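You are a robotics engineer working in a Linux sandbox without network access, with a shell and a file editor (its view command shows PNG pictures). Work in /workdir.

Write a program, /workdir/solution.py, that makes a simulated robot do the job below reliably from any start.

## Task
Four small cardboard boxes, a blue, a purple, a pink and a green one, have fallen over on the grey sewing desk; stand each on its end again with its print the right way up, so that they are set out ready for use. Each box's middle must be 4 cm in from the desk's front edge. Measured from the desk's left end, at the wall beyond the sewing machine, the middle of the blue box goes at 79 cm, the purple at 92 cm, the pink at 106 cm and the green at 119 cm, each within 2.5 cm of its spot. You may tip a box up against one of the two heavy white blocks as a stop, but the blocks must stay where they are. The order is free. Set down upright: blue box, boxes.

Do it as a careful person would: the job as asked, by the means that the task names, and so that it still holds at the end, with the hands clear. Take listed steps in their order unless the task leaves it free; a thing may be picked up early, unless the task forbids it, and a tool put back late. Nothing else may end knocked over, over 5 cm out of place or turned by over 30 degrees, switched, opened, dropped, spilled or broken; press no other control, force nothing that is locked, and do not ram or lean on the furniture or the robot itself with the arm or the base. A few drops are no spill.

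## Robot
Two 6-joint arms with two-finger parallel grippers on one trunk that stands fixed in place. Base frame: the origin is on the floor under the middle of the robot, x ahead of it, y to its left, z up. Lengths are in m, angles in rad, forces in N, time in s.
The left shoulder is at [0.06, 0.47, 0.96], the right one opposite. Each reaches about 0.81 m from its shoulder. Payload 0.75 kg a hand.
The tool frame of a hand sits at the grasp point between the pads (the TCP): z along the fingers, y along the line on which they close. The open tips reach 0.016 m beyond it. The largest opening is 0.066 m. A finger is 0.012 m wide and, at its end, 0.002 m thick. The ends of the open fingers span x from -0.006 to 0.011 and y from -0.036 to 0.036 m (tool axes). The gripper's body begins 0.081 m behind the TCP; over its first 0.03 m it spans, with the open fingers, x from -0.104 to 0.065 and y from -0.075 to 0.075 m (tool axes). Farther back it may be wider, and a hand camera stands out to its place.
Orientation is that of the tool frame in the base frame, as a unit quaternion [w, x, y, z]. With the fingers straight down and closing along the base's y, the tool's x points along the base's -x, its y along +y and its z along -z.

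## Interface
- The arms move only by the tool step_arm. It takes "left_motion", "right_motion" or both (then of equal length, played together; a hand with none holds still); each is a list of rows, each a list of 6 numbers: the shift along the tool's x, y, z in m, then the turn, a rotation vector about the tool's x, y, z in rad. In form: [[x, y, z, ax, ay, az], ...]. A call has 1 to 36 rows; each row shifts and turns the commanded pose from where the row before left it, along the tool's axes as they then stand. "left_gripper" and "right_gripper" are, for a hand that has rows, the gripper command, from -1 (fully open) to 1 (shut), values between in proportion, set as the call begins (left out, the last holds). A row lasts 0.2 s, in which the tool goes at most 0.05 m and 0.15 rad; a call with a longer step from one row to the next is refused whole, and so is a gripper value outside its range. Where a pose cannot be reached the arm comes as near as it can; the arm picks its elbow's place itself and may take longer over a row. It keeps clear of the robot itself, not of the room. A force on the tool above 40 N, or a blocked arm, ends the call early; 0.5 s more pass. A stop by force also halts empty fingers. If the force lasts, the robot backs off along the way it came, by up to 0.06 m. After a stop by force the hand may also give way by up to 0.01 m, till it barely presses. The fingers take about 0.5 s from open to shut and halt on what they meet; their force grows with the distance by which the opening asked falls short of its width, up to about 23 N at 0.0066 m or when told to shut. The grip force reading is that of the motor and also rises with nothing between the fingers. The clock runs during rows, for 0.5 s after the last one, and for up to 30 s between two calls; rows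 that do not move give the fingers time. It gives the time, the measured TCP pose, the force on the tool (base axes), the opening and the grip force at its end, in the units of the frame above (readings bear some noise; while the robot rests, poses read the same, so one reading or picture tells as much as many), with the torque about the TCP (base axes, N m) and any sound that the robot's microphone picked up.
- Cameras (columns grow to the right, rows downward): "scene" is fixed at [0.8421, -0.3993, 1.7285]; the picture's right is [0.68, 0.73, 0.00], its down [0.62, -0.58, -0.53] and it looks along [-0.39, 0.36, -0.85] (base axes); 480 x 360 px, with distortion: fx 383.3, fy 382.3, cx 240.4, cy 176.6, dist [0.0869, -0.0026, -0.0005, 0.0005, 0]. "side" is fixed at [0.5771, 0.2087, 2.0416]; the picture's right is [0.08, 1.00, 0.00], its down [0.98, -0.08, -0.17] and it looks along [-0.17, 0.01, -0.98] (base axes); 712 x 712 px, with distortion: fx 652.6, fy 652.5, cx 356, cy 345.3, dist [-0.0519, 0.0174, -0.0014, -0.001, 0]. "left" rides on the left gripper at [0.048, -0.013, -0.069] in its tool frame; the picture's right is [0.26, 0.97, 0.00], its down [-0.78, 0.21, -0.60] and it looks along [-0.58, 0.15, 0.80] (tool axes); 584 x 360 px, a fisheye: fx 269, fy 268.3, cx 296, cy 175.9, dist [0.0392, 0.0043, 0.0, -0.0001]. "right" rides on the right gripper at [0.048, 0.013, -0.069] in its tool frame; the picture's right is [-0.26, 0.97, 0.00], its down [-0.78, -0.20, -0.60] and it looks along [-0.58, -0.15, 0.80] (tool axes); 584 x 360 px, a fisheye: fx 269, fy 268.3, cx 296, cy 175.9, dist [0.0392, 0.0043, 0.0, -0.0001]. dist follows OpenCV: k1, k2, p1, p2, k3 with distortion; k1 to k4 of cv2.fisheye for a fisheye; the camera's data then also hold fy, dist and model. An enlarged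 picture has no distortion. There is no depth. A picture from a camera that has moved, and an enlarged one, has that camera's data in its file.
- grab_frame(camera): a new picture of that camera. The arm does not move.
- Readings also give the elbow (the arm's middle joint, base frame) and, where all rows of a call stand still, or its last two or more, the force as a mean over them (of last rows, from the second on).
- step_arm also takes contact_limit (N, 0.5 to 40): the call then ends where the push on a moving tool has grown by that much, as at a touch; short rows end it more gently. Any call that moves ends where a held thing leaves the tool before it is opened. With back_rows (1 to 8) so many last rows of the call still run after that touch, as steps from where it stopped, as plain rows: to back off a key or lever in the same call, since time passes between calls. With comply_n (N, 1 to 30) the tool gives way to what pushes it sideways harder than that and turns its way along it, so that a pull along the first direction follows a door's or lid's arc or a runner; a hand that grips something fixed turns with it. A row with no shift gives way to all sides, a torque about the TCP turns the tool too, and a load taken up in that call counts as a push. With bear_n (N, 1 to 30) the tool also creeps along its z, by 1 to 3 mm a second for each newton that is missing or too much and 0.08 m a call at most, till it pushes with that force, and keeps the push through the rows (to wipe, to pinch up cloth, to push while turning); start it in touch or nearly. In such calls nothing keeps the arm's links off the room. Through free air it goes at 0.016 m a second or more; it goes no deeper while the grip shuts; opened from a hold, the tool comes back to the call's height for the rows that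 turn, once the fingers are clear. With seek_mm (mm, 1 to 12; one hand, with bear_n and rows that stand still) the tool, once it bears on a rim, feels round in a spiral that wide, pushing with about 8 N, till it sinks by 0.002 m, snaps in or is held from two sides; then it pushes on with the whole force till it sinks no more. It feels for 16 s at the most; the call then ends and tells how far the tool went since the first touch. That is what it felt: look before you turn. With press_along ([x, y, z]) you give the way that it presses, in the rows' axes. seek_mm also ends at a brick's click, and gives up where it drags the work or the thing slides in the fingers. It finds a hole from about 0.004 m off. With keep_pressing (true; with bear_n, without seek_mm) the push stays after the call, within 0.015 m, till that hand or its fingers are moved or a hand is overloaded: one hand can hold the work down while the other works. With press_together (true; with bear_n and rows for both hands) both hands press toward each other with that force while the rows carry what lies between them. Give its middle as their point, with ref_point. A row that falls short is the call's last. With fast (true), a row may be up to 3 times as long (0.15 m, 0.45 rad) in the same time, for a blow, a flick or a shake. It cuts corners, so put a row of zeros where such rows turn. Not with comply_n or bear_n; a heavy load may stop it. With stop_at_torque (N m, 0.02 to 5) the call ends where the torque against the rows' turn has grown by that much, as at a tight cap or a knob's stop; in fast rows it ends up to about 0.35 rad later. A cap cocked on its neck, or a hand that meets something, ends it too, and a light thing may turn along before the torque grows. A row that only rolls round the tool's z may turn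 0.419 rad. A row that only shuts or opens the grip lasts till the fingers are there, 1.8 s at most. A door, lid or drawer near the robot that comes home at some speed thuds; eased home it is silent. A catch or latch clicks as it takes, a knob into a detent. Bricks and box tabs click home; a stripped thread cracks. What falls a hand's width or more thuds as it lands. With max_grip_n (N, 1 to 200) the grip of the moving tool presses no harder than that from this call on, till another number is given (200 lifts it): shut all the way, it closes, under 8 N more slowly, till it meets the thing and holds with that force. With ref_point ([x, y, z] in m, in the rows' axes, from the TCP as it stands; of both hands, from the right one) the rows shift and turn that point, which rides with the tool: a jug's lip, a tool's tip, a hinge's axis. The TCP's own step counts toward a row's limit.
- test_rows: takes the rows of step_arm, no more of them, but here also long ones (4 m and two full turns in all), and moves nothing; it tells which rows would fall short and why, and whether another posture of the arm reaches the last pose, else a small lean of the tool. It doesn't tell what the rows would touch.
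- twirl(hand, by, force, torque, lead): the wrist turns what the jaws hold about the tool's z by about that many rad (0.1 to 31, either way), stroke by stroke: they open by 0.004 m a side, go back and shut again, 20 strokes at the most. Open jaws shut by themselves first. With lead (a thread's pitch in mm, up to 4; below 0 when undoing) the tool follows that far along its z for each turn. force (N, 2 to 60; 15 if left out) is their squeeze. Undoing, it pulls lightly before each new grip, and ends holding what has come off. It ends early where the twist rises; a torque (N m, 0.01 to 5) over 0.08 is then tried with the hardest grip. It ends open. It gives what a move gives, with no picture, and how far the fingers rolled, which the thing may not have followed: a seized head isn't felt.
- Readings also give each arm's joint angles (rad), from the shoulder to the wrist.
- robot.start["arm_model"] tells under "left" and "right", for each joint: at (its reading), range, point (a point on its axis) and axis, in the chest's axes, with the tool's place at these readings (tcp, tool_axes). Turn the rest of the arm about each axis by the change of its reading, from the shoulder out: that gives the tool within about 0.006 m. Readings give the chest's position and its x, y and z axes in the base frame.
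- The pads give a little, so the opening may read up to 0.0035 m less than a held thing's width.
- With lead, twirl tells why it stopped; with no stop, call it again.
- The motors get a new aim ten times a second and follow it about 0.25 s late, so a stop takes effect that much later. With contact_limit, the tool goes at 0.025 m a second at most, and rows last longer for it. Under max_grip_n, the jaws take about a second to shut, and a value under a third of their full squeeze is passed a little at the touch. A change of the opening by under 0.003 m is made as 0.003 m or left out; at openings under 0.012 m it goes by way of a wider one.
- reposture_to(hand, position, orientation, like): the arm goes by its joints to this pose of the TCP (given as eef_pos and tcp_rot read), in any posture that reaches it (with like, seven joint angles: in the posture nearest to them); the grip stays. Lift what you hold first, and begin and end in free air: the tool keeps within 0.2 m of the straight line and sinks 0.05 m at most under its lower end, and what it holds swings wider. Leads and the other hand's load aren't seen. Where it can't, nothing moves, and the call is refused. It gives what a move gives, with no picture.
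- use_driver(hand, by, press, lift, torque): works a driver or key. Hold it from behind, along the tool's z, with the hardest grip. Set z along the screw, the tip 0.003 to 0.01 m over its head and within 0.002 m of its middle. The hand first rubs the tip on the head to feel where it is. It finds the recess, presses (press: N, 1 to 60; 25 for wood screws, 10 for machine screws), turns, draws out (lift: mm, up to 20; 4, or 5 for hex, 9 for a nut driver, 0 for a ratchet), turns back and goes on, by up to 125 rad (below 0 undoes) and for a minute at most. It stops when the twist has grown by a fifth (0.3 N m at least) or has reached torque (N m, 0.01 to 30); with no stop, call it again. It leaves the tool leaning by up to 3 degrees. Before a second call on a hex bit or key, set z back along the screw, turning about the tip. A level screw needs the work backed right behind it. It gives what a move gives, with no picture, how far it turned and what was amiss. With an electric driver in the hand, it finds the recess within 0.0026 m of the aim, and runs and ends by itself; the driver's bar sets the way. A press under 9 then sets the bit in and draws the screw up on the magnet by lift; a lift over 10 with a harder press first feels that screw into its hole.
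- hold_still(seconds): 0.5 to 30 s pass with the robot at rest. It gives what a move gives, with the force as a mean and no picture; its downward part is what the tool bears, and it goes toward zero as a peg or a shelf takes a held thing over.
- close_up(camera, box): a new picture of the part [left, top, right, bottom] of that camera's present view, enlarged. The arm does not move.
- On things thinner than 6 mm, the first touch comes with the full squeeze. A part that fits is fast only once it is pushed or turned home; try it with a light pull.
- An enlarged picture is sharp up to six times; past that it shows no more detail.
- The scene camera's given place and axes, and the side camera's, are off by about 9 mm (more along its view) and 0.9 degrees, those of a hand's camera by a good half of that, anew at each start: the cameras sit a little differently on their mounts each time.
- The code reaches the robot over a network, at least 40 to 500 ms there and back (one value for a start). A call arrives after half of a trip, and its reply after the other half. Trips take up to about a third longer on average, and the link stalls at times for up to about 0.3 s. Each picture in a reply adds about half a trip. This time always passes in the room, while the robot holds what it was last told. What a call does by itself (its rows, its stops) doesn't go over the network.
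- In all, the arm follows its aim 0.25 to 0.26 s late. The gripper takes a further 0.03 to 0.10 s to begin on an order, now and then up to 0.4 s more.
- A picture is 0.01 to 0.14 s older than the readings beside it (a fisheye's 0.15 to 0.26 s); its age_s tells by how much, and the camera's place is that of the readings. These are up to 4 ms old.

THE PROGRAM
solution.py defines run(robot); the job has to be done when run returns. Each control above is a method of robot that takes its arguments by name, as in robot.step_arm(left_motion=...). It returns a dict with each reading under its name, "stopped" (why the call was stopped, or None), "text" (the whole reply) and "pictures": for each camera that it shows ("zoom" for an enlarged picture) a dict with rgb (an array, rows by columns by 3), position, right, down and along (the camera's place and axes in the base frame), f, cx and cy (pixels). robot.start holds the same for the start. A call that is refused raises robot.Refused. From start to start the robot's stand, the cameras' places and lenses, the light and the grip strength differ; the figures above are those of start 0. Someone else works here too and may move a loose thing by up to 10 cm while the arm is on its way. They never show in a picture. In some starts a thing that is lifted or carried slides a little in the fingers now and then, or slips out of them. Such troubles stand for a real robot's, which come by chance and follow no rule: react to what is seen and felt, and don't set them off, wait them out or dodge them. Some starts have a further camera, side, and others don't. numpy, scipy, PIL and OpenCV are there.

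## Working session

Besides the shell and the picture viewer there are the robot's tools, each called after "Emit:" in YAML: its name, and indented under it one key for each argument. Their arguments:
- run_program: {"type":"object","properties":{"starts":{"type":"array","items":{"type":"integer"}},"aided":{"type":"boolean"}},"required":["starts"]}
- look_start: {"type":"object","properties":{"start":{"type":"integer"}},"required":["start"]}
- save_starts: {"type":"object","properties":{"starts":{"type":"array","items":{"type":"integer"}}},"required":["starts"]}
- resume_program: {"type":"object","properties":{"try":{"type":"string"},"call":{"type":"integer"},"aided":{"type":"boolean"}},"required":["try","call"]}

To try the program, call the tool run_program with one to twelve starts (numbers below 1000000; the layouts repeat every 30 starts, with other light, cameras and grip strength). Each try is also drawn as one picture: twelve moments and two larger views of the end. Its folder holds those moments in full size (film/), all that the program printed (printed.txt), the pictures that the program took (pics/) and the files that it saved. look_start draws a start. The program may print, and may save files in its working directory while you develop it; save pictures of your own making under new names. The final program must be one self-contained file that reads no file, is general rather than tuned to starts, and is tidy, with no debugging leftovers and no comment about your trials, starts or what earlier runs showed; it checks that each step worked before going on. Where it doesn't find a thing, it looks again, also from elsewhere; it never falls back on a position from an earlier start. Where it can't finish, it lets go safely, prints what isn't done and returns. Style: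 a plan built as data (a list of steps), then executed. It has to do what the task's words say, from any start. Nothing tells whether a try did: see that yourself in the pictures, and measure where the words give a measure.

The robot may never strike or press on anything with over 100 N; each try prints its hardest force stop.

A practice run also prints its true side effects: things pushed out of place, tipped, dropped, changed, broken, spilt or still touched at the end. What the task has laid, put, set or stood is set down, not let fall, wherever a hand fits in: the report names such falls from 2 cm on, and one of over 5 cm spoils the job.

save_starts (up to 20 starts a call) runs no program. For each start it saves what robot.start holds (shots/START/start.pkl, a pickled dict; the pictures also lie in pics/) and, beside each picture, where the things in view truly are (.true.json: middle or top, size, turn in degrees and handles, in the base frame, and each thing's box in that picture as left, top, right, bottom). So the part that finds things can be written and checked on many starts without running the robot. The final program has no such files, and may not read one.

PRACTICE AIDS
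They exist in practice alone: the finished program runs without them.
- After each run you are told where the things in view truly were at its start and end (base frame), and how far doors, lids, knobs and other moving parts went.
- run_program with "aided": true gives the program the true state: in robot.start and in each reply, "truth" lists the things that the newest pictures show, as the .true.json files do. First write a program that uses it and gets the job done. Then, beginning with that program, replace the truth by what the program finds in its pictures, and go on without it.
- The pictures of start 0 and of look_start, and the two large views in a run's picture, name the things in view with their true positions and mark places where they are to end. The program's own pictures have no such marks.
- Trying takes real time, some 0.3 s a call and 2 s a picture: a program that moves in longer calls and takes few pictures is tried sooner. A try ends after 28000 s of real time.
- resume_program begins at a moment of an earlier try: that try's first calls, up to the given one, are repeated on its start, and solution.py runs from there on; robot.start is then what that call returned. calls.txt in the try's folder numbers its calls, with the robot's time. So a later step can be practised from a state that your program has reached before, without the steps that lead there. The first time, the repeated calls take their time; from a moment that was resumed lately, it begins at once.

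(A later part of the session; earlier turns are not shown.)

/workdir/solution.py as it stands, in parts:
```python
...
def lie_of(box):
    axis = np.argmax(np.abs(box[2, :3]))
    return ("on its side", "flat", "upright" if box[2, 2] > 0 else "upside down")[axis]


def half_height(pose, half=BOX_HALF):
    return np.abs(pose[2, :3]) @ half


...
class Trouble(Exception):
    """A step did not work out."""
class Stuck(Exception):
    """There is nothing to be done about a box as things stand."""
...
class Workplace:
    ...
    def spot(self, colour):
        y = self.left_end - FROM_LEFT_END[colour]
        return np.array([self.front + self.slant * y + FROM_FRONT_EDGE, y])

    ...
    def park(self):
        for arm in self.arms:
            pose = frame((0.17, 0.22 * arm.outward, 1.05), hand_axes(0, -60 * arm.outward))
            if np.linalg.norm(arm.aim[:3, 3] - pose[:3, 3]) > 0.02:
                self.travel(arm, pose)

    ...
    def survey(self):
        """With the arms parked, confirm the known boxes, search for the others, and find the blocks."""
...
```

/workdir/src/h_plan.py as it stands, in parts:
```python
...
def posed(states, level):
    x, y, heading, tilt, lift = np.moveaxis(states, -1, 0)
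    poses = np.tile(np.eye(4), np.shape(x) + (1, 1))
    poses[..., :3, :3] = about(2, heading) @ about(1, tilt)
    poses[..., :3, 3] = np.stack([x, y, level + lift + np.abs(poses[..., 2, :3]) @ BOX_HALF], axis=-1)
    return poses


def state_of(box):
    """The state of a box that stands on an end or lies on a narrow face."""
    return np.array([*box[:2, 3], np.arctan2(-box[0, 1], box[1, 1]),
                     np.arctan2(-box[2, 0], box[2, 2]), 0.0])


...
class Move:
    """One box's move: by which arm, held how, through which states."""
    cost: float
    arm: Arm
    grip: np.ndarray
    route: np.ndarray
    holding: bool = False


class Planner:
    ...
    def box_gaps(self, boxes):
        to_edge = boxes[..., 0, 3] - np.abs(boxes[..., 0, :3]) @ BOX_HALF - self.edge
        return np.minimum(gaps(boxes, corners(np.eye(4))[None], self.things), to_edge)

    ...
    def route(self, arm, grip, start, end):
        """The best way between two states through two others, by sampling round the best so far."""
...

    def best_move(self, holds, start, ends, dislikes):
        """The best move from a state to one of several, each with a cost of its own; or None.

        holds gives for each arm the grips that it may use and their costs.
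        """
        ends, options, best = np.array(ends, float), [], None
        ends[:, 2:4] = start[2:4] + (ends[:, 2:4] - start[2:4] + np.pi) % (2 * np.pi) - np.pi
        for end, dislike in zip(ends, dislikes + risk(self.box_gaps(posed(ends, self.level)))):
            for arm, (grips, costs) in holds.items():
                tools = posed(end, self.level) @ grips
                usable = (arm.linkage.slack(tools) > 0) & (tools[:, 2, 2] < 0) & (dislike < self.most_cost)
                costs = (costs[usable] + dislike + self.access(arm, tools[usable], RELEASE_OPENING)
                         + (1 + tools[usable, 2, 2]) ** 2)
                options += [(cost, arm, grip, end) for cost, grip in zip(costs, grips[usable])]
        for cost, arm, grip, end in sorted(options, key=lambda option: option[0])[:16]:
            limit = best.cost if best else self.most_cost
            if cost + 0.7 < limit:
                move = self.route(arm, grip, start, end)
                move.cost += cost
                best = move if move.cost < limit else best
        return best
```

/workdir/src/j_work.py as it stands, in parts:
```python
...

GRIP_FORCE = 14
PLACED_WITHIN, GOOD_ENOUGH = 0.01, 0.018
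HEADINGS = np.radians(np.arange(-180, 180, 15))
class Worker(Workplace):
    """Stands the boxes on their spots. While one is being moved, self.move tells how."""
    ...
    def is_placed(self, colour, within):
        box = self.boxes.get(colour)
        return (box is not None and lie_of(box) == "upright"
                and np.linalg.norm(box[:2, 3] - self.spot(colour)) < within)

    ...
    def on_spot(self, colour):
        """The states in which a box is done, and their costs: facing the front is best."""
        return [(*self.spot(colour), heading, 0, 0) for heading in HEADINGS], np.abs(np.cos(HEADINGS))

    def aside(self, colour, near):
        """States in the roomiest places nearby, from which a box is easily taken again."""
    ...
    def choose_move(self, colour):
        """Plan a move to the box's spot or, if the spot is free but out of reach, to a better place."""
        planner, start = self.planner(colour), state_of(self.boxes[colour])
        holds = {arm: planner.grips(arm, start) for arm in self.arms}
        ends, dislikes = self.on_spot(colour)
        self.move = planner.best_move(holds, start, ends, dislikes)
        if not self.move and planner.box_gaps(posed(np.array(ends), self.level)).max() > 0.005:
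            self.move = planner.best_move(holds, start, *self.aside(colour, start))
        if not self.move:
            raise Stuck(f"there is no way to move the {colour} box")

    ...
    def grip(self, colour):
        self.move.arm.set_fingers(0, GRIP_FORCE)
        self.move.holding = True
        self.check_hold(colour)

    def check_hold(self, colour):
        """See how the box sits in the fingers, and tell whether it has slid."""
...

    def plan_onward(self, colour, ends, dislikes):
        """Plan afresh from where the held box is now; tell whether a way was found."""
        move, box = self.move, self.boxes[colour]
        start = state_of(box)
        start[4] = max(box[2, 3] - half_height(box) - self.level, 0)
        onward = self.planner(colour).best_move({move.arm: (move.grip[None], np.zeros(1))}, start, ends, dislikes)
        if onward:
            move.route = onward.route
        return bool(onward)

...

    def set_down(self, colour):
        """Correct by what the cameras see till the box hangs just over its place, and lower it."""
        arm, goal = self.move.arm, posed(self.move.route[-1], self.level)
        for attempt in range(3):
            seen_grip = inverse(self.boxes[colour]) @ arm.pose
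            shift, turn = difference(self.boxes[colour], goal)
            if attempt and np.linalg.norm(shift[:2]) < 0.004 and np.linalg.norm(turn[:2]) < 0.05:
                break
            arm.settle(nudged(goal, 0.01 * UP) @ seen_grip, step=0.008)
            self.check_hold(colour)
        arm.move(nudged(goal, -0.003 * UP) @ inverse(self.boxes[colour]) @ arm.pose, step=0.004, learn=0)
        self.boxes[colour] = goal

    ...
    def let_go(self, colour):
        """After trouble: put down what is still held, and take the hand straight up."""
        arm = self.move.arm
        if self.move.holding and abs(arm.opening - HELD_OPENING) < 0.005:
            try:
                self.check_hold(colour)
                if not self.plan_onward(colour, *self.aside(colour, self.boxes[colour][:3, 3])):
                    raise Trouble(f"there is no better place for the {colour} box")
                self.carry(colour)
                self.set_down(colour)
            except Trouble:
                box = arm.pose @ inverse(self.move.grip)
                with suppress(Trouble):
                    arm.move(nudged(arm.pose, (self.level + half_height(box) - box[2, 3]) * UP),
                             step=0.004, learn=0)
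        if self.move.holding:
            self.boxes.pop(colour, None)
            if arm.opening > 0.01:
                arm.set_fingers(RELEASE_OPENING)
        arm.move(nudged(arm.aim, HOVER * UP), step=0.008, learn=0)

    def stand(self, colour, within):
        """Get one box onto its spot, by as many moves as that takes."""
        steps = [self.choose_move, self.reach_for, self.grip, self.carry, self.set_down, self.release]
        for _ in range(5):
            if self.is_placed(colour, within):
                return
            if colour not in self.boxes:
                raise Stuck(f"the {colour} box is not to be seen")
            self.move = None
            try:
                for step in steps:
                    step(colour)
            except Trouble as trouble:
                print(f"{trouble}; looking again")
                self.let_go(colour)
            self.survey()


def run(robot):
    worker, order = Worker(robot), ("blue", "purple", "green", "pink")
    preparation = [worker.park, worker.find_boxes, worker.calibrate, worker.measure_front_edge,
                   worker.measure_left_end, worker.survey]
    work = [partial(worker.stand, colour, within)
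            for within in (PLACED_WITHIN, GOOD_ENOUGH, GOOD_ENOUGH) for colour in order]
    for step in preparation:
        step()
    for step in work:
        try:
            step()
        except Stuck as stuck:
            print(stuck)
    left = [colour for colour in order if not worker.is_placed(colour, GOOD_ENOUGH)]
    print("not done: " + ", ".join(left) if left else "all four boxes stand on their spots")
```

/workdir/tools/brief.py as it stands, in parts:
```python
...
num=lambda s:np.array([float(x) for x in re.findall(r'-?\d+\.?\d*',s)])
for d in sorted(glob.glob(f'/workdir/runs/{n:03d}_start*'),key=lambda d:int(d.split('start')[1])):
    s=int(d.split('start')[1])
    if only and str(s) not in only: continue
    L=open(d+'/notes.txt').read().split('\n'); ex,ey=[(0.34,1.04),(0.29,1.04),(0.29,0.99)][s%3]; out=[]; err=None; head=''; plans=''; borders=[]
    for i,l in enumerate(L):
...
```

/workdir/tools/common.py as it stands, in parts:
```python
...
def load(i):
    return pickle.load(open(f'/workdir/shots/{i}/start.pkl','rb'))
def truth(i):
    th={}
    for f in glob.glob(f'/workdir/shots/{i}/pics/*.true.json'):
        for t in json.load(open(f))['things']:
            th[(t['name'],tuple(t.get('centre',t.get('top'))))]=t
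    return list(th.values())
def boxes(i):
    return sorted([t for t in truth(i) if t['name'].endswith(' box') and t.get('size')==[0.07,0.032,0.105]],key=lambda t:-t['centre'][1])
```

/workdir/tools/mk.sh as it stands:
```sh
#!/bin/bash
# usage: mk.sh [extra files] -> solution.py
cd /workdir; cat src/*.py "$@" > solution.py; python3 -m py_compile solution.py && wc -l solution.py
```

View /workdir/runs/010_start3/film.png

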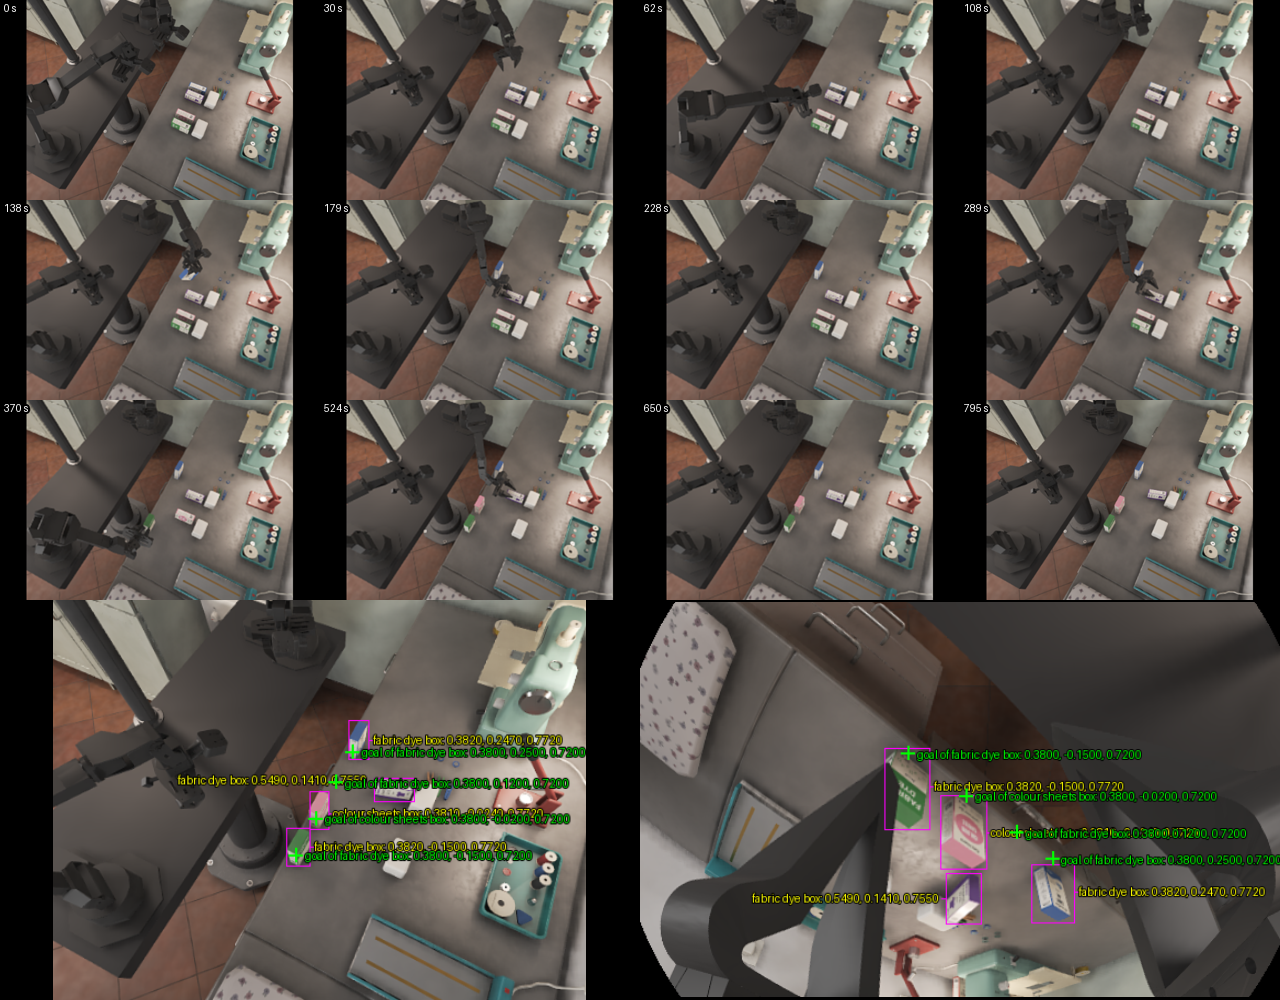

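```bash
cd /workdir && sed -i 's/^GRIP_FORCE = 14/GRIP_FORCE = 10/' src/j_work.py && tools/mk.sh tools/rec.py tools/trace.py
grep -n GRIP_FORCE solution.py; df -h /workdir | tail -1; du -sh runs
```

```text
1497 solution.py
1248:GRIP_FORCE = 10
1315:        self.move.arm.set_fingers(0, GRIP_FORCE)
/dev/vda        252G  3.4G   78G   5% /
1.8G	runs
```

Emit:
run_program:
  starts: [11,12,13,14,15,16,17,18,19,20]
  aided: true

```text
start 11: the program ran to its end; ended at 332 s after 207 calls; force stops 0; side effects: none; picture: runs/011_start11/film.png
truly, at the start (base frame, m): fabric dye box middle [0.487, 0.126, 0.755], turned -88.0 degrees; desk front top [0.42, 0.18, 0.72], turned -90.0 degrees; fabric dye box middle [0.489, -0.13, 0.755], turned 88.0 degrees; fabric dye box middle [0.49, 0.07, 0.755], turned 159.0 degrees; colour sheets box middle [0.49, -0.07, 0.755], turned -167.0 degrees; salt block middle [0.59, 0.1, 0.75], turned -90.0 degrees; clothes peg middle [0.585, 0.179, 0.725], turned -74.0 degrees; clothes peg jaw middle [0.594, 0.18, 0.725], turned to -0.0 degrees (shut 0.0, open 18.0)
truly, at the end (base frame, m): fabric dye box middle [0.328, 0.205, 0.772], turned 90.0 degrees; desk front top [0.42, 0.18, 0.72], turned -90.0 degrees; fabric dye box middle [0.329, -0.195, 0.772], turned -90.0 degrees; fabric dye box middle [0.328, 0.073, 0.772], turned -104.0 degrees; colour sheets box middle [0.329, -0.065, 0.772], turned -90.0 degrees
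truly, parts that move: clothes peg jaw turns from 0 (shut) to 18 (open) degrees: -0 at the start, -0 to -0 on the way, -0 at the end; clothes peg jaw turns from 0 (shut) to 18 (open) degrees: -0 at the start, -0 to -0 on the way, -0 at the end; right sewing drawer slides from 0 (shut) to 360 (open) mm: 0 at the start, 0 to 0 on the way, 0 at the end; clothes peg jaw turns from 0 (shut) to 18 (open) degrees: -0 at the start, -0 to -0 on the way, -0 at the end; clothes peg jaw turns from 0 (shut) to 18 (open) degrees: -0 at the start, -0 to -0 on the way, -0 at the end; contact plate of the iron dock slides from 0 (shut) to 4 (open) mm: -0 at the start, -0 to -0 on the way, -0 at the end; stitch dial turns from 0 (shut) to 180 (open) degrees: 0 at the start, 0 to 0 on the way, 0 at the end; clutch dial turns from 0 (shut) to 90 (open) degrees: 0 at the start, 0 to 0 on the way, 0 at the end
all four boxes stand on their spots

start 12: the program ran to its end; ended at 335 s after 205 calls; force stops 0; side effects: none; picture: runs/011_start12/film.png
truly, at the start (base frame, m): fabric dye box middle [0.487, 0.176, 0.755], turned 92.0 degrees; desk front top [0.42, 0.23, 0.72], turned -90.0 degrees; fabric dye box middle [0.489, -0.08, 0.755], turned 88.0 degrees; fabric dye box middle [0.49, 0.12, 0.755], turned 159.0 degrees; colour sheets box middle [0.49, -0.02, 0.755], turned -167.0 degrees; salt block middle [0.59, -0.05, 0.75], turned -90.0 degrees; salt block middle [0.59, 0.15, 0.75], turned -90.0 degrees
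truly, at the end (base frame, m): fabric dye box middle [0.332, 0.242, 0.772], turned 90.0 degrees; desk front top [0.42, 0.23, 0.72], turned -90.0 degrees; fabric dye box middle [0.329, -0.157, 0.772], turned -90.0 degrees; fabric dye box middle [0.33, 0.112, 0.772], turned -89.0 degrees; colour sheets box middle [0.336, -0.021, 0.773], turned -90.0 degrees
truly, parts that move: clothes peg jaw turns from 0 (shut) to 18 (open) degrees: -0 at the start, -0 to -0 on the way, -0 at the end; right sewing drawer slides from 0 (shut) to 360 (open) mm: 0 at the start, 0 to 0 on the way, 0 at the end; clothes peg jaw turns from 0 (shut) to 18 (open) degrees: -0 at the start, -0 to -0 on the way, -0 at the end; clothes peg jaw turns from 0 (shut) to 18 (open) degrees: -0 at the start, -0 to -0 on the way, -0 at the end; contact plate of the iron dock slides from 0 (shut) to 4 (open) mm: -0 at the start, -0 to -0 on the way, -0 at the end; stitch dial turns from 0 (shut) to 180 (open) degrees: 0 at the start, 0 to 0 on the way, 0 at the end; clutch dial turns from 0 (shut) to 90 (open) degrees: 0 at the start, 0 to 0 on the way, 0 at the end; sewing machine handwheel turns from 0 (shut) to 360 (open) degrees: -0 at the start, -0 to -0 on the way, -0 at the end
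all four boxes stand on their spots

start 13: the program ran to its end; ended at 396 s after 210 calls; force stops 0; side effects: none; picture: runs/011_start13/film.png
truly, at the start (base frame, m): fabric dye box middle [0.487, 0.126, 0.755], turned -88.0 degrees; desk front top [0.42, 0.18, 0.72], turned -90.0 degrees; fabric dye box middle [0.489, -0.13, 0.755], turned 88.0 degrees; fabric dye box middle [0.49, 0.07, 0.755], turned 159.0 degrees; colour sheets box middle [0.49, -0.07, 0.755], turned -167.0 degrees; salt block middle [0.59, -0.1, 0.75], turned -90.0 degrees; salt block middle [0.59, 0.1, 0.75], turned -90.0 degrees
truly, at the end (base frame, m): fabric dye box middle [0.328, 0.197, 0.772], turned 90.0 degrees; desk front top [0.42, 0.18, 0.72], turned -90.0 degrees; fabric dye box middle [0.331, -0.204, 0.772], turned -90.0 degrees; fabric dye box middle [0.329, 0.065, 0.772], turned 89.0 degrees; colour sheets box middle [0.33, -0.075, 0.772], turned -90.0 degrees
truly, parts that move: clothes peg jaw turns from 0 (shut) to 18 (open) degrees: -0 at the start, -0 to -0 on the way, -0 at the end; right sewing drawer slides from 0 (shut) to 360 (open) mm: 0 at the start, 0 to 0 on the way, 0 at the end; clothes peg jaw turns from 0 (shut) to 18 (open) degrees: -0 at the start, -0 to -0 on the way, -0 at the end; clothes peg jaw turns from 0 (shut) to 18 (open) degrees: -0 at the start, -0 to -0 on the way, -0 at the end; contact plate of the iron dock slides from 0 (shut) to 4 (open) mm: -0 at the start, -0 to -0 on the way, -0 at the end; stitch dial turns from 0 (shut) to 180 (open) degrees: 0 at the start, 0 to 0 on the way, 0 at the end; clutch dial turns from 0 (shut) to 90 (open) degrees: 0 at the start, 0 to 0 on the way, 0 at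 the end; sewing machine switch turns from 0 (shut) to 50 (open) degrees: -0 at the start, -0 to -0 on the way, -0 at the end
all four boxes stand on their spots

start 14: the program ran to its end; ended at 315 s after 203 calls; force stops 0; side effects: none; picture: runs/011_start14/film.png
truly, at the start (base frame, m): fabric dye box middle [0.487, 0.176, 0.755], turned 92.0 degrees; desk front top [0.42, 0.23, 0.72], turned -90.0 degrees; fabric dye box middle [0.489, -0.08, 0.755], turned 88.0 degrees; fabric dye box middle [0.49, 0.12, 0.755], turned 159.0 degrees; colour sheets box middle [0.49, -0.02, 0.755], turned -167.0 degrees; salt block middle [0.59, 0.15, 0.75], turned -90.0 degrees; clothes peg middle [0.585, 0.229, 0.725], turned -74.0 degrees; clothes peg jaw middle [0.594, 0.23, 0.725], turned to -0.0 degrees (shut 0.0, open 18.0); stitch dial middle [0.678, 0.505, 0.945], turned to 0.0 degrees (shut 0.0, open 180.0); fabric-wrapped button blank middle [0.59, 0.33, 0.723], turned -90.0 degrees; clothes peg middle [0.615, 0.229, 0.725], turned -82.0 degrees; clothes peg jaw middle [0.624, 0.228, 0.725], turned to -0.0 degrees (shut 0.0, open 18.0); sewing machine handwheel middle [0.75, 0.437, 0.955], turned to -0.0 degrees (shut 0.0, open 360.0); empty bobbin middle [0.6, 0.39, 0.726], turned -90.0 degrees; clothes peg middle [0.645, 0.23, 0.725], turned -90.0 degrees; clothes peg jaw middle [0.654, 0.228, 0.725], turned to -0.0 degrees (shut 0.0, open 18.0)
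truly, at the end (base frame, m): fabric dye box middle [0.33, 0.248, 0.772], turned 90.0 degrees; desk front top [0.42, 0.23, 0.72], turned -90.0 degrees; fabric dye box middle [0.327, -0.152, 0.772], turned -90.0 degrees; fabric dye box middle [0.329, 0.116, 0.772], turned -90.0 degrees; colour sheets box middle [0.329, -0.022, 0.772], turned -90.0 degrees
truly, parts that move: clothes peg jaw turns from 0 (shut) to 18 (open) degrees: -0 at the start, -0 to -0 on the way, -0 at the end; stitch dial turns from 0 (shut) to 180 (open) degrees: 0 at the start, 0 to 0 on the way, 0 at the end; clothes peg jaw turns from 0 (shut) to 18 (open) degrees: -0 at the start, -0 to -0 on the way, -0 at the end; sewing machine handwheel turns from 0 (shut) to 360 (open) degrees: -0 at the start, -0 to -0 on the way, -0 at the end; clothes peg jaw turns from 0 (shut) to 18 (open) degrees: -0 at the start, -0 to -0 on the way, -0 at the end; right sewing drawer slides from 0 (shut) to 360 (open) mm: 0 at the start, 0 to 0 on the way, 0 at the end; contact plate of the iron dock slides from 0 (shut) to 4 (open) mm: -0 at the start, -0 to -0 on the way, -0 at the end; clutch dial turns from 0 (shut) to 90 (open) degrees: 0 at the start, 0 to 0 on the way, 0 at the end
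all four boxes stand on their spots

start 15: the program ran to its end; ended at 358 s after 206 calls; force stops 0; side effects: none; picture: runs/011_start15/film.png
truly, at the start (base frame, m): fabric dye box middle [0.487, 0.126, 0.755], turned -88.0 degrees; desk front top [0.42, 0.18, 0.72], turned -90.0 degrees; fabric dye box middle [0.489, -0.13, 0.755], turned 88.0 degrees; fabric dye box middle [0.49, 0.07, 0.755], turned 159.0 degrees; colour sheets box middle [0.49, -0.07, 0.755], turned -167.0 degrees; salt block middle [0.59, 0.1, 0.75], turned -90.0 degrees; clothes peg middle [0.585, 0.179, 0.725], turned -74.0 degrees; clothes peg jaw middle [0.594, 0.18, 0.725], turned to -0.0 degrees (shut 0.0, open 18.0); salt block middle [0.59, -0.1, 0.75], turned -90.0 degrees
truly, at the end (base frame, m): fabric dye box middle [0.328, 0.191, 0.772], turned 90.0 degrees; desk front top [0.42, 0.18, 0.72], turned -90.0 degrees; fabric dye box middle [0.332, -0.209, 0.772], turned -90.0 degrees; fabric dye box middle [0.329, 0.063, 0.772], turned 91.0 degrees; colour sheets box middle [0.331, -0.078, 0.772], turned -90.0 degrees
truly, parts that move: clothes peg jaw turns from 0 (shut) to 18 (open) degrees: -0 at the start, -0 to -0 on the way, -0 at the end; clothes peg jaw turns from 0 (shut) to 18 (open) degrees: -0 at the start, -0 to -0 on the way, -0 at the end; right sewing drawer slides from 0 (shut) to 360 (open) mm: 0 at the start, 0 to 0 on the way, 0 at the end; clothes peg jaw turns from 0 (shut) to 18 (open) degrees: -0 at the start, -0 to -0 on the way, -0 at the end; clothes peg jaw turns from 0 (shut) to 18 (open) degrees: -0 at the start, -0 to -0 on the way, -0 at the end; contact plate of the iron dock slides from 0 (shut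) to 4 (open) mm: -0 at the start, -0 to -0 on the way, -0 at the end; stitch dial turns from 0 (shut) to 180 (open) degrees: 0 at the start, 0 to 0 on the way, 0 at the end; clutch dial turns from 0 (shut) to 90 (open) degrees: 0 at the start, 0 to 0 on the way, 0 at the end
all four boxes stand on their spots

start 16: the program ran to its end; ended at 321 s after 202 calls; force stops 0; side effects: none; picture: runs/011_start16/film.png
truly, at the start (base frame, m): fabric dye box middle [0.487, 0.176, 0.755], turned -88.0 degrees; desk front top [0.42, 0.23, 0.72], turned -90.0 degrees; fabric dye box middle [0.489, -0.08, 0.755], turned 1.0 degrees; fabric dye box middle [0.49, 0.12, 0.755], turned 159.0 degrees; colour sheets box middle [0.49, -0.02, 0.755], turned -167.0 degrees; salt block middle [0.59, 0.15, 0.75], turned -90.0 degrees; clothes peg middle [0.585, 0.229, 0.725], turned -74.0 degrees; clothes peg jaw middle [0.594, 0.23, 0.725], turned to -0.0 degrees (shut 0.0, open 18.0); fabric-wrapped button blank middle [0.59, 0.33, 0.723], turned -90.0 degrees; clothes peg middle [0.615, 0.229, 0.725], turned -82.0 degrees; clothes peg jaw middle [0.624, 0.228, 0.725], turned to -0.0 degrees (shut 0.0, open 18.0); stitch dial middle [0.678, 0.505, 0.945], turned to 0.0 degrees (shut 0.0, open 180.0)
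truly, at the end (base frame, m): fabric dye box middle [0.329, 0.264, 0.772], turned 89.0 degrees; desk front top [0.42, 0.23, 0.72], turned -90.0 degrees; fabric dye box middle [0.331, -0.135, 0.772], turned -90.0 degrees; fabric dye box middle [0.33, 0.13, 0.772], turned -90.0 degrees; colour sheets box middle [0.329, -0.006, 0.772], turned 60.0 degrees
truly, parts that move: clothes peg jaw turns from 0 (shut) to 18 (open) degrees: -0 at the start, -0 to -0 on the way, -0 at the end; clothes peg jaw turns from 0 (shut) to 18 (open) degrees: -0 at the start, -0 to -0 on the way, -0 at the end; stitch dial turns from 0 (shut) to 180 (open) degrees: 0 at the start, 0 to 0 on the way, 0 at the end; right sewing drawer slides from 0 (shut) to 360 (open) mm: 0 at the start, 0 to 0 on the way, 0 at the end; clothes peg jaw turns from 0 (shut) to 18 (open) degrees: -0 at the start, -0 to -0 on the way, -0 at the end; contact plate of the iron dock slides from 0 (shut) to 4 (open) mm: -0 at the start, -0 to -0 on the way, -0 at the end; clutch dial turns from 0 (shut) to 90 (open) degrees: 0 at the start, 0 to 0 on the way, 0 at the end; sewing machine handwheel turns from 0 (shut) to 360 (open) degrees: -0 at the start, -0 to -0 on the way, -0 at the end
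all four boxes stand on their spots

start 17: the program ran to its end; ended at 334 s after 208 calls; force stops 0; side effects: none; picture: runs/011_start17/film.png
truly, at the start (base frame, m): fabric dye box middle [0.487, 0.126, 0.755], turned -88.0 degrees; desk front top [0.42, 0.18, 0.72], turned -90.0 degrees; fabric dye box middle [0.489, -0.13, 0.755], turned 88.0 degrees; fabric dye box middle [0.49, 0.07, 0.755], turned 159.0 degrees; colour sheets box middle [0.49, -0.07, 0.755], turned -167.0 degrees; salt block middle [0.59, 0.1, 0.75], turned -90.0 degrees
truly, at the end (base frame, m): fabric dye box middle [0.325, 0.204, 0.772], turned 89.0 degrees; desk front top [0.42, 0.18, 0.72], turned -90.0 degrees; fabric dye box middle [0.328, -0.195, 0.772], turned -90.0 degrees; fabric dye box middle [0.332, 0.072, 0.772], turned -91.0 degrees; colour sheets box middle [0.333, -0.063, 0.772], turned -90.0 degrees
truly, parts that move: clothes peg jaw turns from 0 (shut) to 18 (open) degrees: -0 at the start, -0 to -0 on the way, -0 at the end; right sewing drawer slides from 0 (shut) to 360 (open) mm: 0 at the start, 0 to 0 on the way, 0 at the end; clothes peg jaw turns from 0 (shut) to 18 (open) degrees: -0 at the start, -0 to -0 on the way, -0 at the end; clothes peg jaw turns from 0 (shut) to 18 (open) degrees: -0 at the start, -0 to -0 on the way, -0 at the end; contact plate of the iron dock slides from 0 (shut) to 4 (open) mm: -0 at the start, -0 to -0 on the way, -0 at the end; stitch dial turns from 0 (shut) to 180 (open) degrees: 0 at the start, 0 to 0 on the way, 0 at the end; clutch dial turns from 0 (shut) to 90 (open) degrees: 0 at the start, 0 to 0 on the way, 0 at the end; sewing machine switch turns from 0 (shut) to 50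 (open) degrees: -0 at the start, -0 to -0 on the way, -0 at the end
all four boxes stand on their spots

start 18: the program ran to its end; ended at 326 s after 204 calls; force stops 0; side effects: none; picture: runs/011_start18/film.png
truly, at the start (base frame, m): fabric dye box middle [0.487, 0.126, 0.755], turned 92.0 degrees; desk front top [0.42, 0.18, 0.72], turned -90.0 degrees; fabric dye box middle [0.489, -0.13, 0.755], turned 88.0 degrees; fabric dye box middle [0.49, 0.07, 0.755], turned 159.0 degrees; colour sheets box middle [0.49, -0.07, 0.755], turned -167.0 degrees; salt block middle [0.59, 0.1, 0.75], turned -90.0 degrees; clothes peg middle [0.585, 0.179, 0.725], turned -74.0 degrees; clothes peg jaw middle [0.594, 0.18, 0.725], turned to -0.0 degrees (shut 0.0, open 18.0); salt block middle [0.59, -0.1, 0.75], turned -90.0 degrees
truly, at the end (base frame, m): fabric dye box middle [0.333, 0.202, 0.772], turned 90.0 degrees; desk front top [0.42, 0.18, 0.72], turned -90.0 degrees; fabric dye box middle [0.333, -0.197, 0.772], turned -89.0 degrees; fabric dye box middle [0.331, 0.071, 0.772], turned 90.0 degrees; colour sheets box middle [0.331, -0.066, 0.772], turned -89.0 degrees
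truly, parts that move: clothes peg jaw turns from 0 (shut) to 18 (open) degrees: -0 at the start, -0 to -0 on the way, -0 at the end; clothes peg jaw turns from 0 (shut) to 18 (open) degrees: -0 at the start, -0 to -0 on the way, -0 at the end; right sewing drawer slides from 0 (shut) to 360 (open) mm: 0 at the start, 0 to 0 on the way, 0 at the end; clothes peg jaw turns from 0 (shut) to 18 (open) degrees: -0 at the start, -0 to -0 on the way, -0 at the end; clothes peg jaw turns from 0 (shut) to 18 (open) degrees: -0 at the start, -0 to -0 on the way, -0 at the end; contact plate of the iron dock slides from 0 (shut) to 4 (open) mm: -0 at the start, -0 to -0 on the way, -0 at the end; stitch dial turns from 0 (shut) to 180 (open) degrees: 0 at the start, 0 to 0 on the way, 0 at the end; clutch dial turns from 0 (shut) to 90 (open) degrees: 0 at the start, 0 to 0 on the way, 0 at the end
all four boxes stand on their spots

start 19: the program ran to its end; ended at 358 s after 208 calls; force stops 0; side effects: none; picture: runs/011_start19/film.png
truly, at the start (base frame, m): fabric dye box middle [0.487, 0.126, 0.755], turned -88.0 degrees; desk front top [0.42, 0.18, 0.72], turned -90.0 degrees; fabric dye box middle [0.489, -0.13, 0.755], turned 88.0 degrees; fabric dye box middle [0.49, 0.07, 0.755], turned 159.0 degrees; colour sheets box middle [0.49, -0.07, 0.755], turned -167.0 degrees; salt block middle [0.59, 0.1, 0.75], turned -90.0 degrees
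truly, at the end (base frame, m): fabric dye box middle [0.33, 0.194, 0.772], turned 90.0 degrees; desk front top [0.42, 0.18, 0.72], turned -90.0 degrees; fabric dye box middle [0.332, -0.206, 0.772], turned -90.0 degrees; fabric dye box middle [0.332, 0.063, 0.772], turned -105.0 degrees; colour sheets box middle [0.334, -0.078, 0.772], turned -91.0 degrees
truly, parts that move: clothes peg jaw turns from 0 (shut) to 18 (open) degrees: -0 at the start, -0 to -0 on the way, -0 at the end; right sewing drawer slides from 0 (shut) to 360 (open) mm: 0 at the start, 0 to 0 on the way, 0 at the end; clothes peg jaw turns from 0 (shut) to 18 (open) degrees: -0 at the start, -0 to -0 on the way, -0 at the end; clothes peg jaw turns from 0 (shut) to 18 (open) degrees: -0 at the start, -0 to -0 on the way, -0 at the end; contact plate of the iron dock slides from 0 (shut) to 4 (open) mm: -0 at the start, -0 to -0 on the way, -0 at the end; stitch dial turns from 0 (shut) to 180 (open) degrees: 0 at the start, 0 to 0 on the way, 0 at the end; clutch dial turns from 0 (shut) to 90 (open) degrees: 0 at the start, 0 to 0 on the way, 0 at the end; sewing machine switch turns from 0 (shut) to 50 (open) degrees: -0 at the start, -0 to -0 on the way, -0 at the end
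all four boxes stand on their spots

start 20: the program ran to its end; ended at 304 s after 205 calls; force stops 0; side effects: none; picture: runs/011_start20/film.png
truly, at the start (base frame, m): fabric dye box middle [0.487, 0.126, 0.755], turned 92.0 degrees; desk front top [0.42, 0.18, 0.72], turned -90.0 degrees; fabric dye box middle [0.489, -0.13, 0.755], turned 88.0 degrees; fabric dye box middle [0.49, 0.07, 0.755], turned 159.0 degrees; colour sheets box middle [0.49, -0.07, 0.755], turned -167.0 degrees; salt block middle [0.59, -0.1, 0.75], turned -90.0 degrees
truly, at the end (base frame, m): fabric dye box middle [0.333, 0.199, 0.772], turned 90.0 degrees; desk front top [0.42, 0.18, 0.72], turned -90.0 degrees; fabric dye box middle [0.331, -0.202, 0.772], turned -90.0 degrees; fabric dye box middle [0.33, 0.066, 0.772], turned 90.0 degrees; colour sheets box middle [0.33, -0.071, 0.772], turned -90.0 degrees
truly, parts that move: clothes peg jaw turns from 0 (shut) to 18 (open) degrees: -0 at the start, -0 to -0 on the way, -0 at the end; right sewing drawer slides from 0 (shut) to 360 (open) mm: 0 at the start, 0 to 0 on the way, 0 at the end; clothes peg jaw turns from 0 (shut) to 18 (open) degrees: -0 at the start, -0 to -0 on the way, -0 at the end; clothes peg jaw turns from 0 (shut) to 18 (open) degrees: -0 at the start, -0 to -0 on the way, -0 at the end; contact plate of the iron dock slides from 0 (shut) to 4 (open) mm: -0 at the start, -0 to -0 on the way, -0 at the end; stitch dial turns from 0 (shut) to 180 (open) degrees: 0 at the start, 0 to 0 on the way, 0 at the end; clutch dial turns from 0 (shut) to 90 (open) degrees: 0 at the start, 0 to 0 on the way, 0 at the end; sewing machine switch turns from 0 (shut) to 50 (open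) degrees: -0 at the start, -0 to -0 on the way, -0 at the end
all four boxes stand on their spots
```

```bash
cd /workdir && python3 - <<'E'
import re
s=open('tools/brief.py').read()
s=s.replace("ex,ey=[(0.34,1.04),(0.29,1.04),(0.29,0.99)][s%3];","ex,ey=lay(L);")
s=s.replace("for d in sorted(glob","""def lay(L):
    e=[float(l.split()[2]) for l in L if 'measure_front_edge' in l and 'TROUBLE' not in l] or [0.29]; w=[float(l.split()[2]) for l in L if 'measure_left_end' in l and 'TROUBLE' not in l] or [1.0]
    return min((0.34,0.29),key=lambda v:abs(v-e[0])),min((1.04,0.99),key=lambda v:abs(v-w[0]))
for d in sorted(glob""",1)
open('tools/brief.py','w').write(s)
E
python3 tools/brief.py 11 2>&1 | cut -c1-220
```

```text
11 map [ 1. -2. -4.] lv -4 edge 1 end 4 [ 2  5  6 12] 0.016 off 5 4 5 5  |  2.82l30->-60/13 1.75l60->-30/23 1.99r40->-50/13 1.75r70->-20/23
12 map [-3. -2. -4.] lv -4 edge -3 end -8 [-6 -6 -6  2] 0.013 off 8 8 6 7  |  2.81l30->-60/13 1.48l60->-30/23 2.08r40->-50/13 2.02r70->-20/23
      [179] fit_held pink 0.73 moved [0.9 0.  0.6] 0.1 open 0.0326 F 8.3 err [-3.1 -0.3 -4. ] yaw -94.0 tilt 90 mine 90 hand [-2.3  3.9 -1.9] low -0
13 map [ 0.  5. -3.] lv -3 edge 1 end 1 [-5 -5 -4  1] 0.015 off 4 5 5 4  |  2.81l30->-60/13 1.74l70->-20/23 2.02r40->-50/13 1.83r70->-20/23
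      [17] register left ['blue', 'purple']
14 map [-2.  5. -3.] lv -3 edge -2 end 2 [-3 -2 -4  2] 0.012 off 2 4 2 4  |  2.84l30->-60/13 1.23l60->-30/23 2.03r40->-50/13 2.21r60->-30/13
15 map [ 4. -1. -1.] lv -1 edge 5 end -9 [-7 -9 -9 -2] 0.016 off 9 7 8 9  |  2.79l30->-60/13 1.75l70->-20/23 2.01r40->-50/13 1.77r70->-20/23
      [17] register left ['blue', 'purple']
16 map [-7. -1.  1.] lv 1 edge -7 end 12 [ 8 15 14 13] 0.015 off 14 10 14 15  |  2.83l30->-60/13 1.02l60->-30/23 2.03r40->-50/13 3.05l-50->40/23
      [137] fit_held green 0.72 moved [-2.2  0.  -1.7] -0.1 open 0.0313 F 8.2 err [-6.4 -0.2 -0.8] yaw -101.0 tilt 90 mine 90 hand [-1.7 -0.5 -0.8] low -1
      [141] fit_held green 0.69 moved [-0.2  0.  -0.4] 0.1 open 0.0313 F 8.0 err [-5.7 -0.  -1.8] yaw -19.0 tilt 90 mine 90 hand [-2.  -0.7 -1.8] low 11
17 map [ 0.  1. -2.] lv -2 edge 1 end 5 [ 4  4  4 11] 0.014 off 6 3 8 5  |  2.84l30->-60/13 1.71l60->-30/23 2.04r40->-50/13 1.76r70->-20/23
      [142] fit_held green 0.67 moved [-0.4  0.  -2.5] 0.3 open 0.0312 F 8.5 err [ 1.1  1.5 -2.6] yaw 118.0 tilt 90 mine 90 hand [-2.9 -0.5 -1.5] low -1
      [146] fit_held green 0.67 moved [-0.1  0.  -0.5] 0.1 open 0.0312 F 8.7 err [ 1.4  2.1 -2.7] yaw 154.0 tilt 90 mine 90 hand [-2.5 -0.9 -1.8] low 13
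      [181] fit_held pink 0.70 moved [ 0.9  0.  -1.8] 0.2 open 0.0316 F 8.5 err [ 0.8  1.6 -2.2] yaw -89.0 tilt 90 mine 90 hand [-2.8 -0.5 -3. ] low -0
18 map [ 6. -3. -3.] lv -3 edge 8 end -0 [-2 -1  6  9] 0.017 off 4 1 4 4  |  2.79l30->-60/13 1.75l70->-20/23 2.03r40->-50/13 1.78r70->-20/23
      [18] register left ['blue', 'purple']
19 map [-7.  4. -4.] lv -3 edge -5 end -1 [-9 -8 -3 -2] 0.022 off 6 7 9 6  |  2.83l30->-60/13 2.03l60->-30/23 2.01r40->-50/13 1.98r60->-30/13
      [165] best_of pink 0.67 survey 
20 map [ 2.  3. -2.] lv -2 edge 4 end 1 [-3 -2 -1  8] 0.016 off 3 4 1 2  |  2.76l30->-60/13 1.71l70->-20/23 2.05r40->-50/13 1.82r70->-20/23
```

```bash
cd /workdir && cat > tools/jumps.py <<'E'
import sys,glob,pickle,numpy as np
for d in sorted(glob.glob(f'/workdir/runs/{int(sys.argv[1]):03d}_start*'),key=lambda d:int(d.split('start')[1])):
    st,log=pickle.load(open(d+'/log.pkl','rb')); seen={}; out=[]
    for i,(tag,name,k,rep) in enumerate([('start','',{},st)]+log):
        if rep.get('heard'): out.append(f'[{i}] {tag} heard {rep["heard"]}')
        for t in rep.get('truth') or []:
            key=t.get('id') or t['name']
            if 'centre' not in t: continue
            p=np.array(t['centre']); L=seen.setdefault(t['name'],[])
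            if not any(np.linalg.norm(p-q)<0.008 for q in L):
                if i and ('box' not in t['name'] or not any(w in tag for w in('carry','set_down'))) and (t['name']=='salt block' or 'box' in t['name']): out.append(f'[{i}] {tag}: {t["name"]} {p}')
                L.append(p)
    print(d.split('start')[1],'; '.join(out))
E
python3 tools/jumps.py 11 | cut -c1-400; python3 tools/jumps.py 9 | cut -c1-400;  python3 - <<'E'
import pickle
st,log=pickle.load(open('/workdir/runs/011_start19/log.pkl','rb'))
print(st['truth'][0]); print(st.keys())
E
grep -n -A8 "\[165\]" runs/011_start19/notes.txt | cut -c1-170 | head -40
```

```text
11 [11] calibrate : salt block [ 0.59 -0.1   0.75]
12 
13 
14 [1] : salt block [ 0.59 -0.05  0.75]
15 
16 [10] calibrate : salt block [ 0.59 -0.05  0.75]
17 [11] calibrate : salt block [ 0.59 -0.1   0.75]
18 
19 [10] calibrate : salt block [ 0.59 -0.1   0.75]
20 [11] calibrate : salt block [0.59 0.1  0.75]; [123] release purple: fabric dye box [0.33  0.066 0.772]
1 
2 
3 [11] calibrate : salt block [0.64 0.15 0.75]; [11] calibrate : salt block [ 0.64 -0.05  0.75]
4 
5 
6 [12] calibrate : salt block [0.64 0.15 0.75]; [12] calibrate : salt block [ 0.64 -0.05  0.75]
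7 [10] calibrate : salt block [ 0.59 -0.05  0.75]
8 
9 [12] calibrate : salt block [0.64 0.15 0.75]; [12] calibrate : salt block [ 0.64 -0.05  0.75]
10 
{'name': 'fabric dye box', 'centre': [0.487, 0.126, 0.755], 'size': [0.07, 0.032, 0.105], 'yaw': -88.0, 'tilt': 90, 'foot_top_z': [0.72, 0.79]}
dict_keys(['stopped', 'text', 'clock', 'left_eef_pos', 'left_tcp_rot', 'left_ft_force', 'left_wrist_torque', 'left_opening', 'left_grasp_force', 'left_joint angles', 'left_elbow', 'right_eef_pos', 'right_tcp_rot', 'right_ft_force', 'right_wrist_torque', 'right_opening', 'right_grasp_force', 'right_joint angles', 'right_elbow', 'chest position', 'chest axes', 'truth', 'pictures', 'arm_model'])
178:[165] best_of blue 0.88 survey  cpu 0.1
179:[165] best_of purple 0.97 survey  cpu 0.1
180:[165] best_of pink 0.67 survey  cpu 0.1
181:[165] best_of green 0.95 survey  cpu 0.1
182-[169] search pink at [ 0.49538752 -0.02330361  0.75149269] 0.81 on its side [ 0.484 -0.066] 0 cpu 1.9
183-[169] find_blocks [array([0.582, 0.104]), array([ 0.584, -0.094])] cpu 0.7
184-[169] survey 
185-      blue upright [0.323 0.197] 90 err [-6.6  2.9 -3. ] yaw 90.0 tilt 0
186-      purple upright [0.326 0.067] -104 err [-6.4  3.6 -3. ] yaw -105.0 tilt 0
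187-      green upright [ 0.326 -0.2  ] -90 err [-6.1  6.  -3. ] yaw -90.0 tilt 0
188-      pink on its side [ 0.484 -0.066] 0 err [-6.4  4.4 -3.5] yaw -167.0 tilt 90 cpu 6.7
189-[169] stand  cpu 12.4
```

```bash
cd /workdir
python3 - <<'E'
s=open('src/h_plan.py').read()
s=s.replace('''    """One box's move: by which arm, held how, through which states."""
    cost: float
    arm: Arm
    grip: np.ndarray
    route: np.ndarray
    holding: bool = False
''','''    """One box's move: by which arm, held how, through which states, with which ends to choose from."""
    cost: float
    arm: Arm
    grip: np.ndarray
    route: np.ndarray
    goals: tuple = ()
    holding: bool = False
''')
s=s.replace('''    def best_move(self, holds, start, ends, dislikes):
        """The best move from a state to one of several, each with a cost of its own; or None.

        holds gives for each arm the grips that it may use and their costs.
        """
        ends, options, best = np.array(ends, float), [], None
''','''    def best_move(self, holds, start, goals):
        """The best move from a state to one of several, or None.

        holds gives for each arm its possible grips and their costs; goals the end states and theirs.
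        """
        ends, dislikes, options, best = np.array(goals[0], float), goals[1], [], None
''')
s=s.replace("move.cost += cost\n","move.cost, move.goals = move.cost + cost, goals\n")
open('src/h_plan.py','w').write(s)

s=open('src/j_work.py').read()
s=s.replace('''        ends, dislikes = self.on_spot(colour)
        self.move = planner.best_move(holds, start, ends, dislikes)
        if not self.move and planner.box_gaps(posed(np.array(ends), self.level)).max() > 0.005:
            self.move = planner.best_move(holds, start, *self.aside(colour, start))
''','''        goals = self.on_spot(colour)
        self.move = planner.best_move(holds, start, goals)
        if not self.move and planner.box_gaps(posed(goals[0], self.level)).max() > 0.005:
            self.move = planner.best_move(holds, start, self.aside(colour, start))
''')
s=s.replace("return [(*self.spot(colour), heading, 0, 0) for heading in HEADINGS], np.abs(np.cos(HEADINGS))","return np.array([(*self.spot(colour), heading, 0, 0) for heading in HEADINGS]), np.abs(np.cos(HEADINGS))")
a=s.index("    def plan_onward("); b=s.index("    def set_down(")
s=s[:a]+'''    def plan_onward(self, colour, goals):
        """Plan afresh from where the held box is now."""
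        move, box = self.move, self.boxes[colour]
        start = state_of(box)
        start[4] = max(box[2, 3] - half_height(box) - self.level, 0)
        onward = self.planner(colour).best_move({move.arm: (move.grip[None], np.zeros(1))}, start, goals)
        if not onward:
            raise Trouble(f"there is no way on with the {colour} box as it is held")
        move.route, move.goals = onward.route, goals

    def carry(self, colour):
        """Follow the route to just over its end; if the box slides in the fingers, plan afresh."""
        move = self.move
        for _ in range(12):
            start, end = move.route[:2]
            count = int(np.abs(end - start)[2:4].max() / 0.085) + 2
            move.arm.move(*posed(np.linspace(start, end, count)[1:], self.level) @ move.grip)
            move.route = move.route[1:]
            if self.check_hold(colour):
                self.plan_onward(colour, move.goals)
            if len(move.route) == 2:
                return
        raise Trouble(f"the {colour} box keeps sliding in the fingers")

'''+s[b:]
s=s.replace('''                if not self.plan_onward(colour, *self.aside(colour, self.boxes[colour][:3, 3])):
                    raise Trouble(f"there is no better place for the {colour} box")
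''','''                self.plan_onward(colour, self.aside(colour, self.boxes[colour][:3, 3]))
''')
a=s.index("    def stand(")
s=s[:a]+'''    def stand(self, colour, within):
        """Get one box onto its spot, by as many moves as that takes."""
        for _ in range(5):
            if self.is_placed(colour, within):
                return
            if colour not in self.boxes:
                raise Stuck(f"the {colour} box is not to be seen")
            self.move = None
            try:
                for step in MOVE_STEPS:
                    getattr(self, step)(colour)
            except Trouble as trouble:
                print(f"{trouble}; looking again")
                self.let_go(colour)
            self.survey()

    def finish(self):
        """Take the hands clear and tell how the job stands."""
        with suppress(Trouble):
            self.park()
        left = [colour for colour in ORDER if not self.is_placed(colour, GOOD_ENOUGH)]
        print("not done: " + ", ".join(left) if left else "all four boxes stand on their spots")


# ---------------------------------------------------------------- the plan

# The outer box of each pair goes first, which makes room for the hand at the inner one.
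ORDER = ("blue", "purple", "green", "pink")
PREPARATION = ["park", "find_boxes", "calibrate", "measure_front_edge", "measure_left_end", "survey"]
MOVE_STEPS = ["choose_move", "reach_for", "grip", "carry", "set_down", "release"]


def make_plan():
    """The job as (step, arguments). Later rounds take up what was in the way or has been disturbed."""
    rounds = (PLACED_WITHIN, GOOD_ENOUGH, GOOD_ENOUGH)
    return ([(step, ()) for step in PREPARATION]
            + [("stand", (colour, within)) for within in rounds for colour in ORDER])


def execute(worker, step, arguments):
    """Do a step, again if it goes wrong; tell whether the job can go on."""
    for _ in range(3):
        try:
            getattr(worker, step)(*arguments)
            return True
        except Stuck as stuck:
            print(stuck)
            return True
        except Trouble as trouble:
            print(trouble)
    return False


def run(robot):
    worker = Worker(robot)
    for step, arguments in make_plan():
        if not execute(worker, step, arguments):
            break
    worker.finish()
'''
s=s.replace('''        return (box is not None and lie_of(box) == "upright"
''','''        return (box is not None and self.left_end is not None and lie_of(box) == "upright"
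''')
s=s.replace('''        planner, start = self.planner(colour), state_of(self.boxes[colour])
        holds''','''        if lie_of(self.boxes[colour]) == "flat":
            raise Stuck(f"the {colour} box lies flat")
        planner, start = self.planner(colour), state_of(self.boxes[colour])
        holds''')
open('src/j_work.py','w').write(s)
E
cat tools/mk.sh; tools/mk.sh; python3 -c "import ast;ast.parse(open('solution.py').read())"; python3 -m pyflakes solution.py 2>&1 | head
```

```text
#!/bin/bash
# usage: mk.sh [extra files] -> solution.py
cd /workdir; cat src/*.py "$@" > solution.py; python3 -m py_compile solution.py && wc -l solution.py
1456 solution.py
python3.13: No module named pyflakes
```

Emit:
save_starts:
  starts: [1001,2002,3003,4004,5005,60006,70007,80008,90009,100010,210011,320012,430013,540014,650015,760016,870017,980018,123456,654321]

```text
shots/1001: start.pkl, pics/000_scene.true.json, pics/000_right.true.json, pics/000_left.true.json, pics/000_side.true.json
shots/2002: start.pkl, pics/000_scene.true.json, pics/000_right.true.json, pics/000_left.true.json, pics/000_side.true.json
shots/3003: start.pkl, pics/000_scene.true.json, pics/000_right.true.json, pics/000_left.true.json, pics/000_side.true.json
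shots/4004: start.pkl, pics/000_scene.true.json, pics/000_right.true.json, pics/000_left.true.json, pics/000_side.true.json
shots/5005: start.pkl, pics/000_scene.true.json, pics/000_right.true.json, pics/000_left.true.json, pics/000_side.true.json
shots/60006: start.pkl, pics/000_scene.true.json, pics/000_right.true.json, pics/000_left.true.json, pics/000_side.true.json
shots/70007: start.pkl, pics/000_scene.true.json, pics/000_right.true.json, pics/000_left.true.json, pics/000_side.true.json
shots/80008: start.pkl, pics/000_scene.true.json, pics/000_right.true.json, pics/000_left.true.json, pics/000_side.true.json
shots/90009: start.pkl, pics/000_scene.true.json, pics/000_right.true.json, pics/000_left.true.json, pics/000_side.true.json
shots/100010: start.pkl, pics/000_scene.true.json, pics/000_right.true.json, pics/000_left.true.json, pics/000_side.true.json
shots/210011: start.pkl, pics/000_scene.true.json, pics/000_right.true.json, pics/000_left.true.json, pics/000_side.true.json
shots/320012: start.pkl, pics/000_scene.true.json, pics/000_right.true.json, pics/000_left.true.json, pics/000_side.true.json
shots/430013: start.pkl, pics/000_scene.true.json, pics/000_right.true.json, pics/000_left.true.json, pics/000_side.true.json
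shots/540014: start.pkl, pics/000_scene.true.json, pics/000_right.true.json, pics/000_left.true.json, pics/000_side.true.json
shots/650015: start.pkl, pics/000_scene.true.json, pics/000_right.true.json, pics/000_left.true.json, pics/000_side.true.json
shots/760016: start.pkl, pics/000_scene.true.json, pics/000_right.true.json, pics/000_left.true.json, pics/000_side.true.json
shots/870017: start.pkl, pics/000_scene.true.json, pics/000_right.true.json, pics/000_left.true.json, pics/000_side.true.json
shots/980018: start.pkl, pics/000_scene.true.json, pics/000_right.true.json, pics/000_left.true.json, pics/000_side.true.json
shots/123456: start.pkl, pics/000_scene.true.json, pics/000_right.true.json, pics/000_left.true.json, pics/000_side.true.json
shots/654321: start.pkl, pics/000_scene.true.json, pics/000_right.true.json, pics/000_left.true.json, pics/000_side.true.json
```

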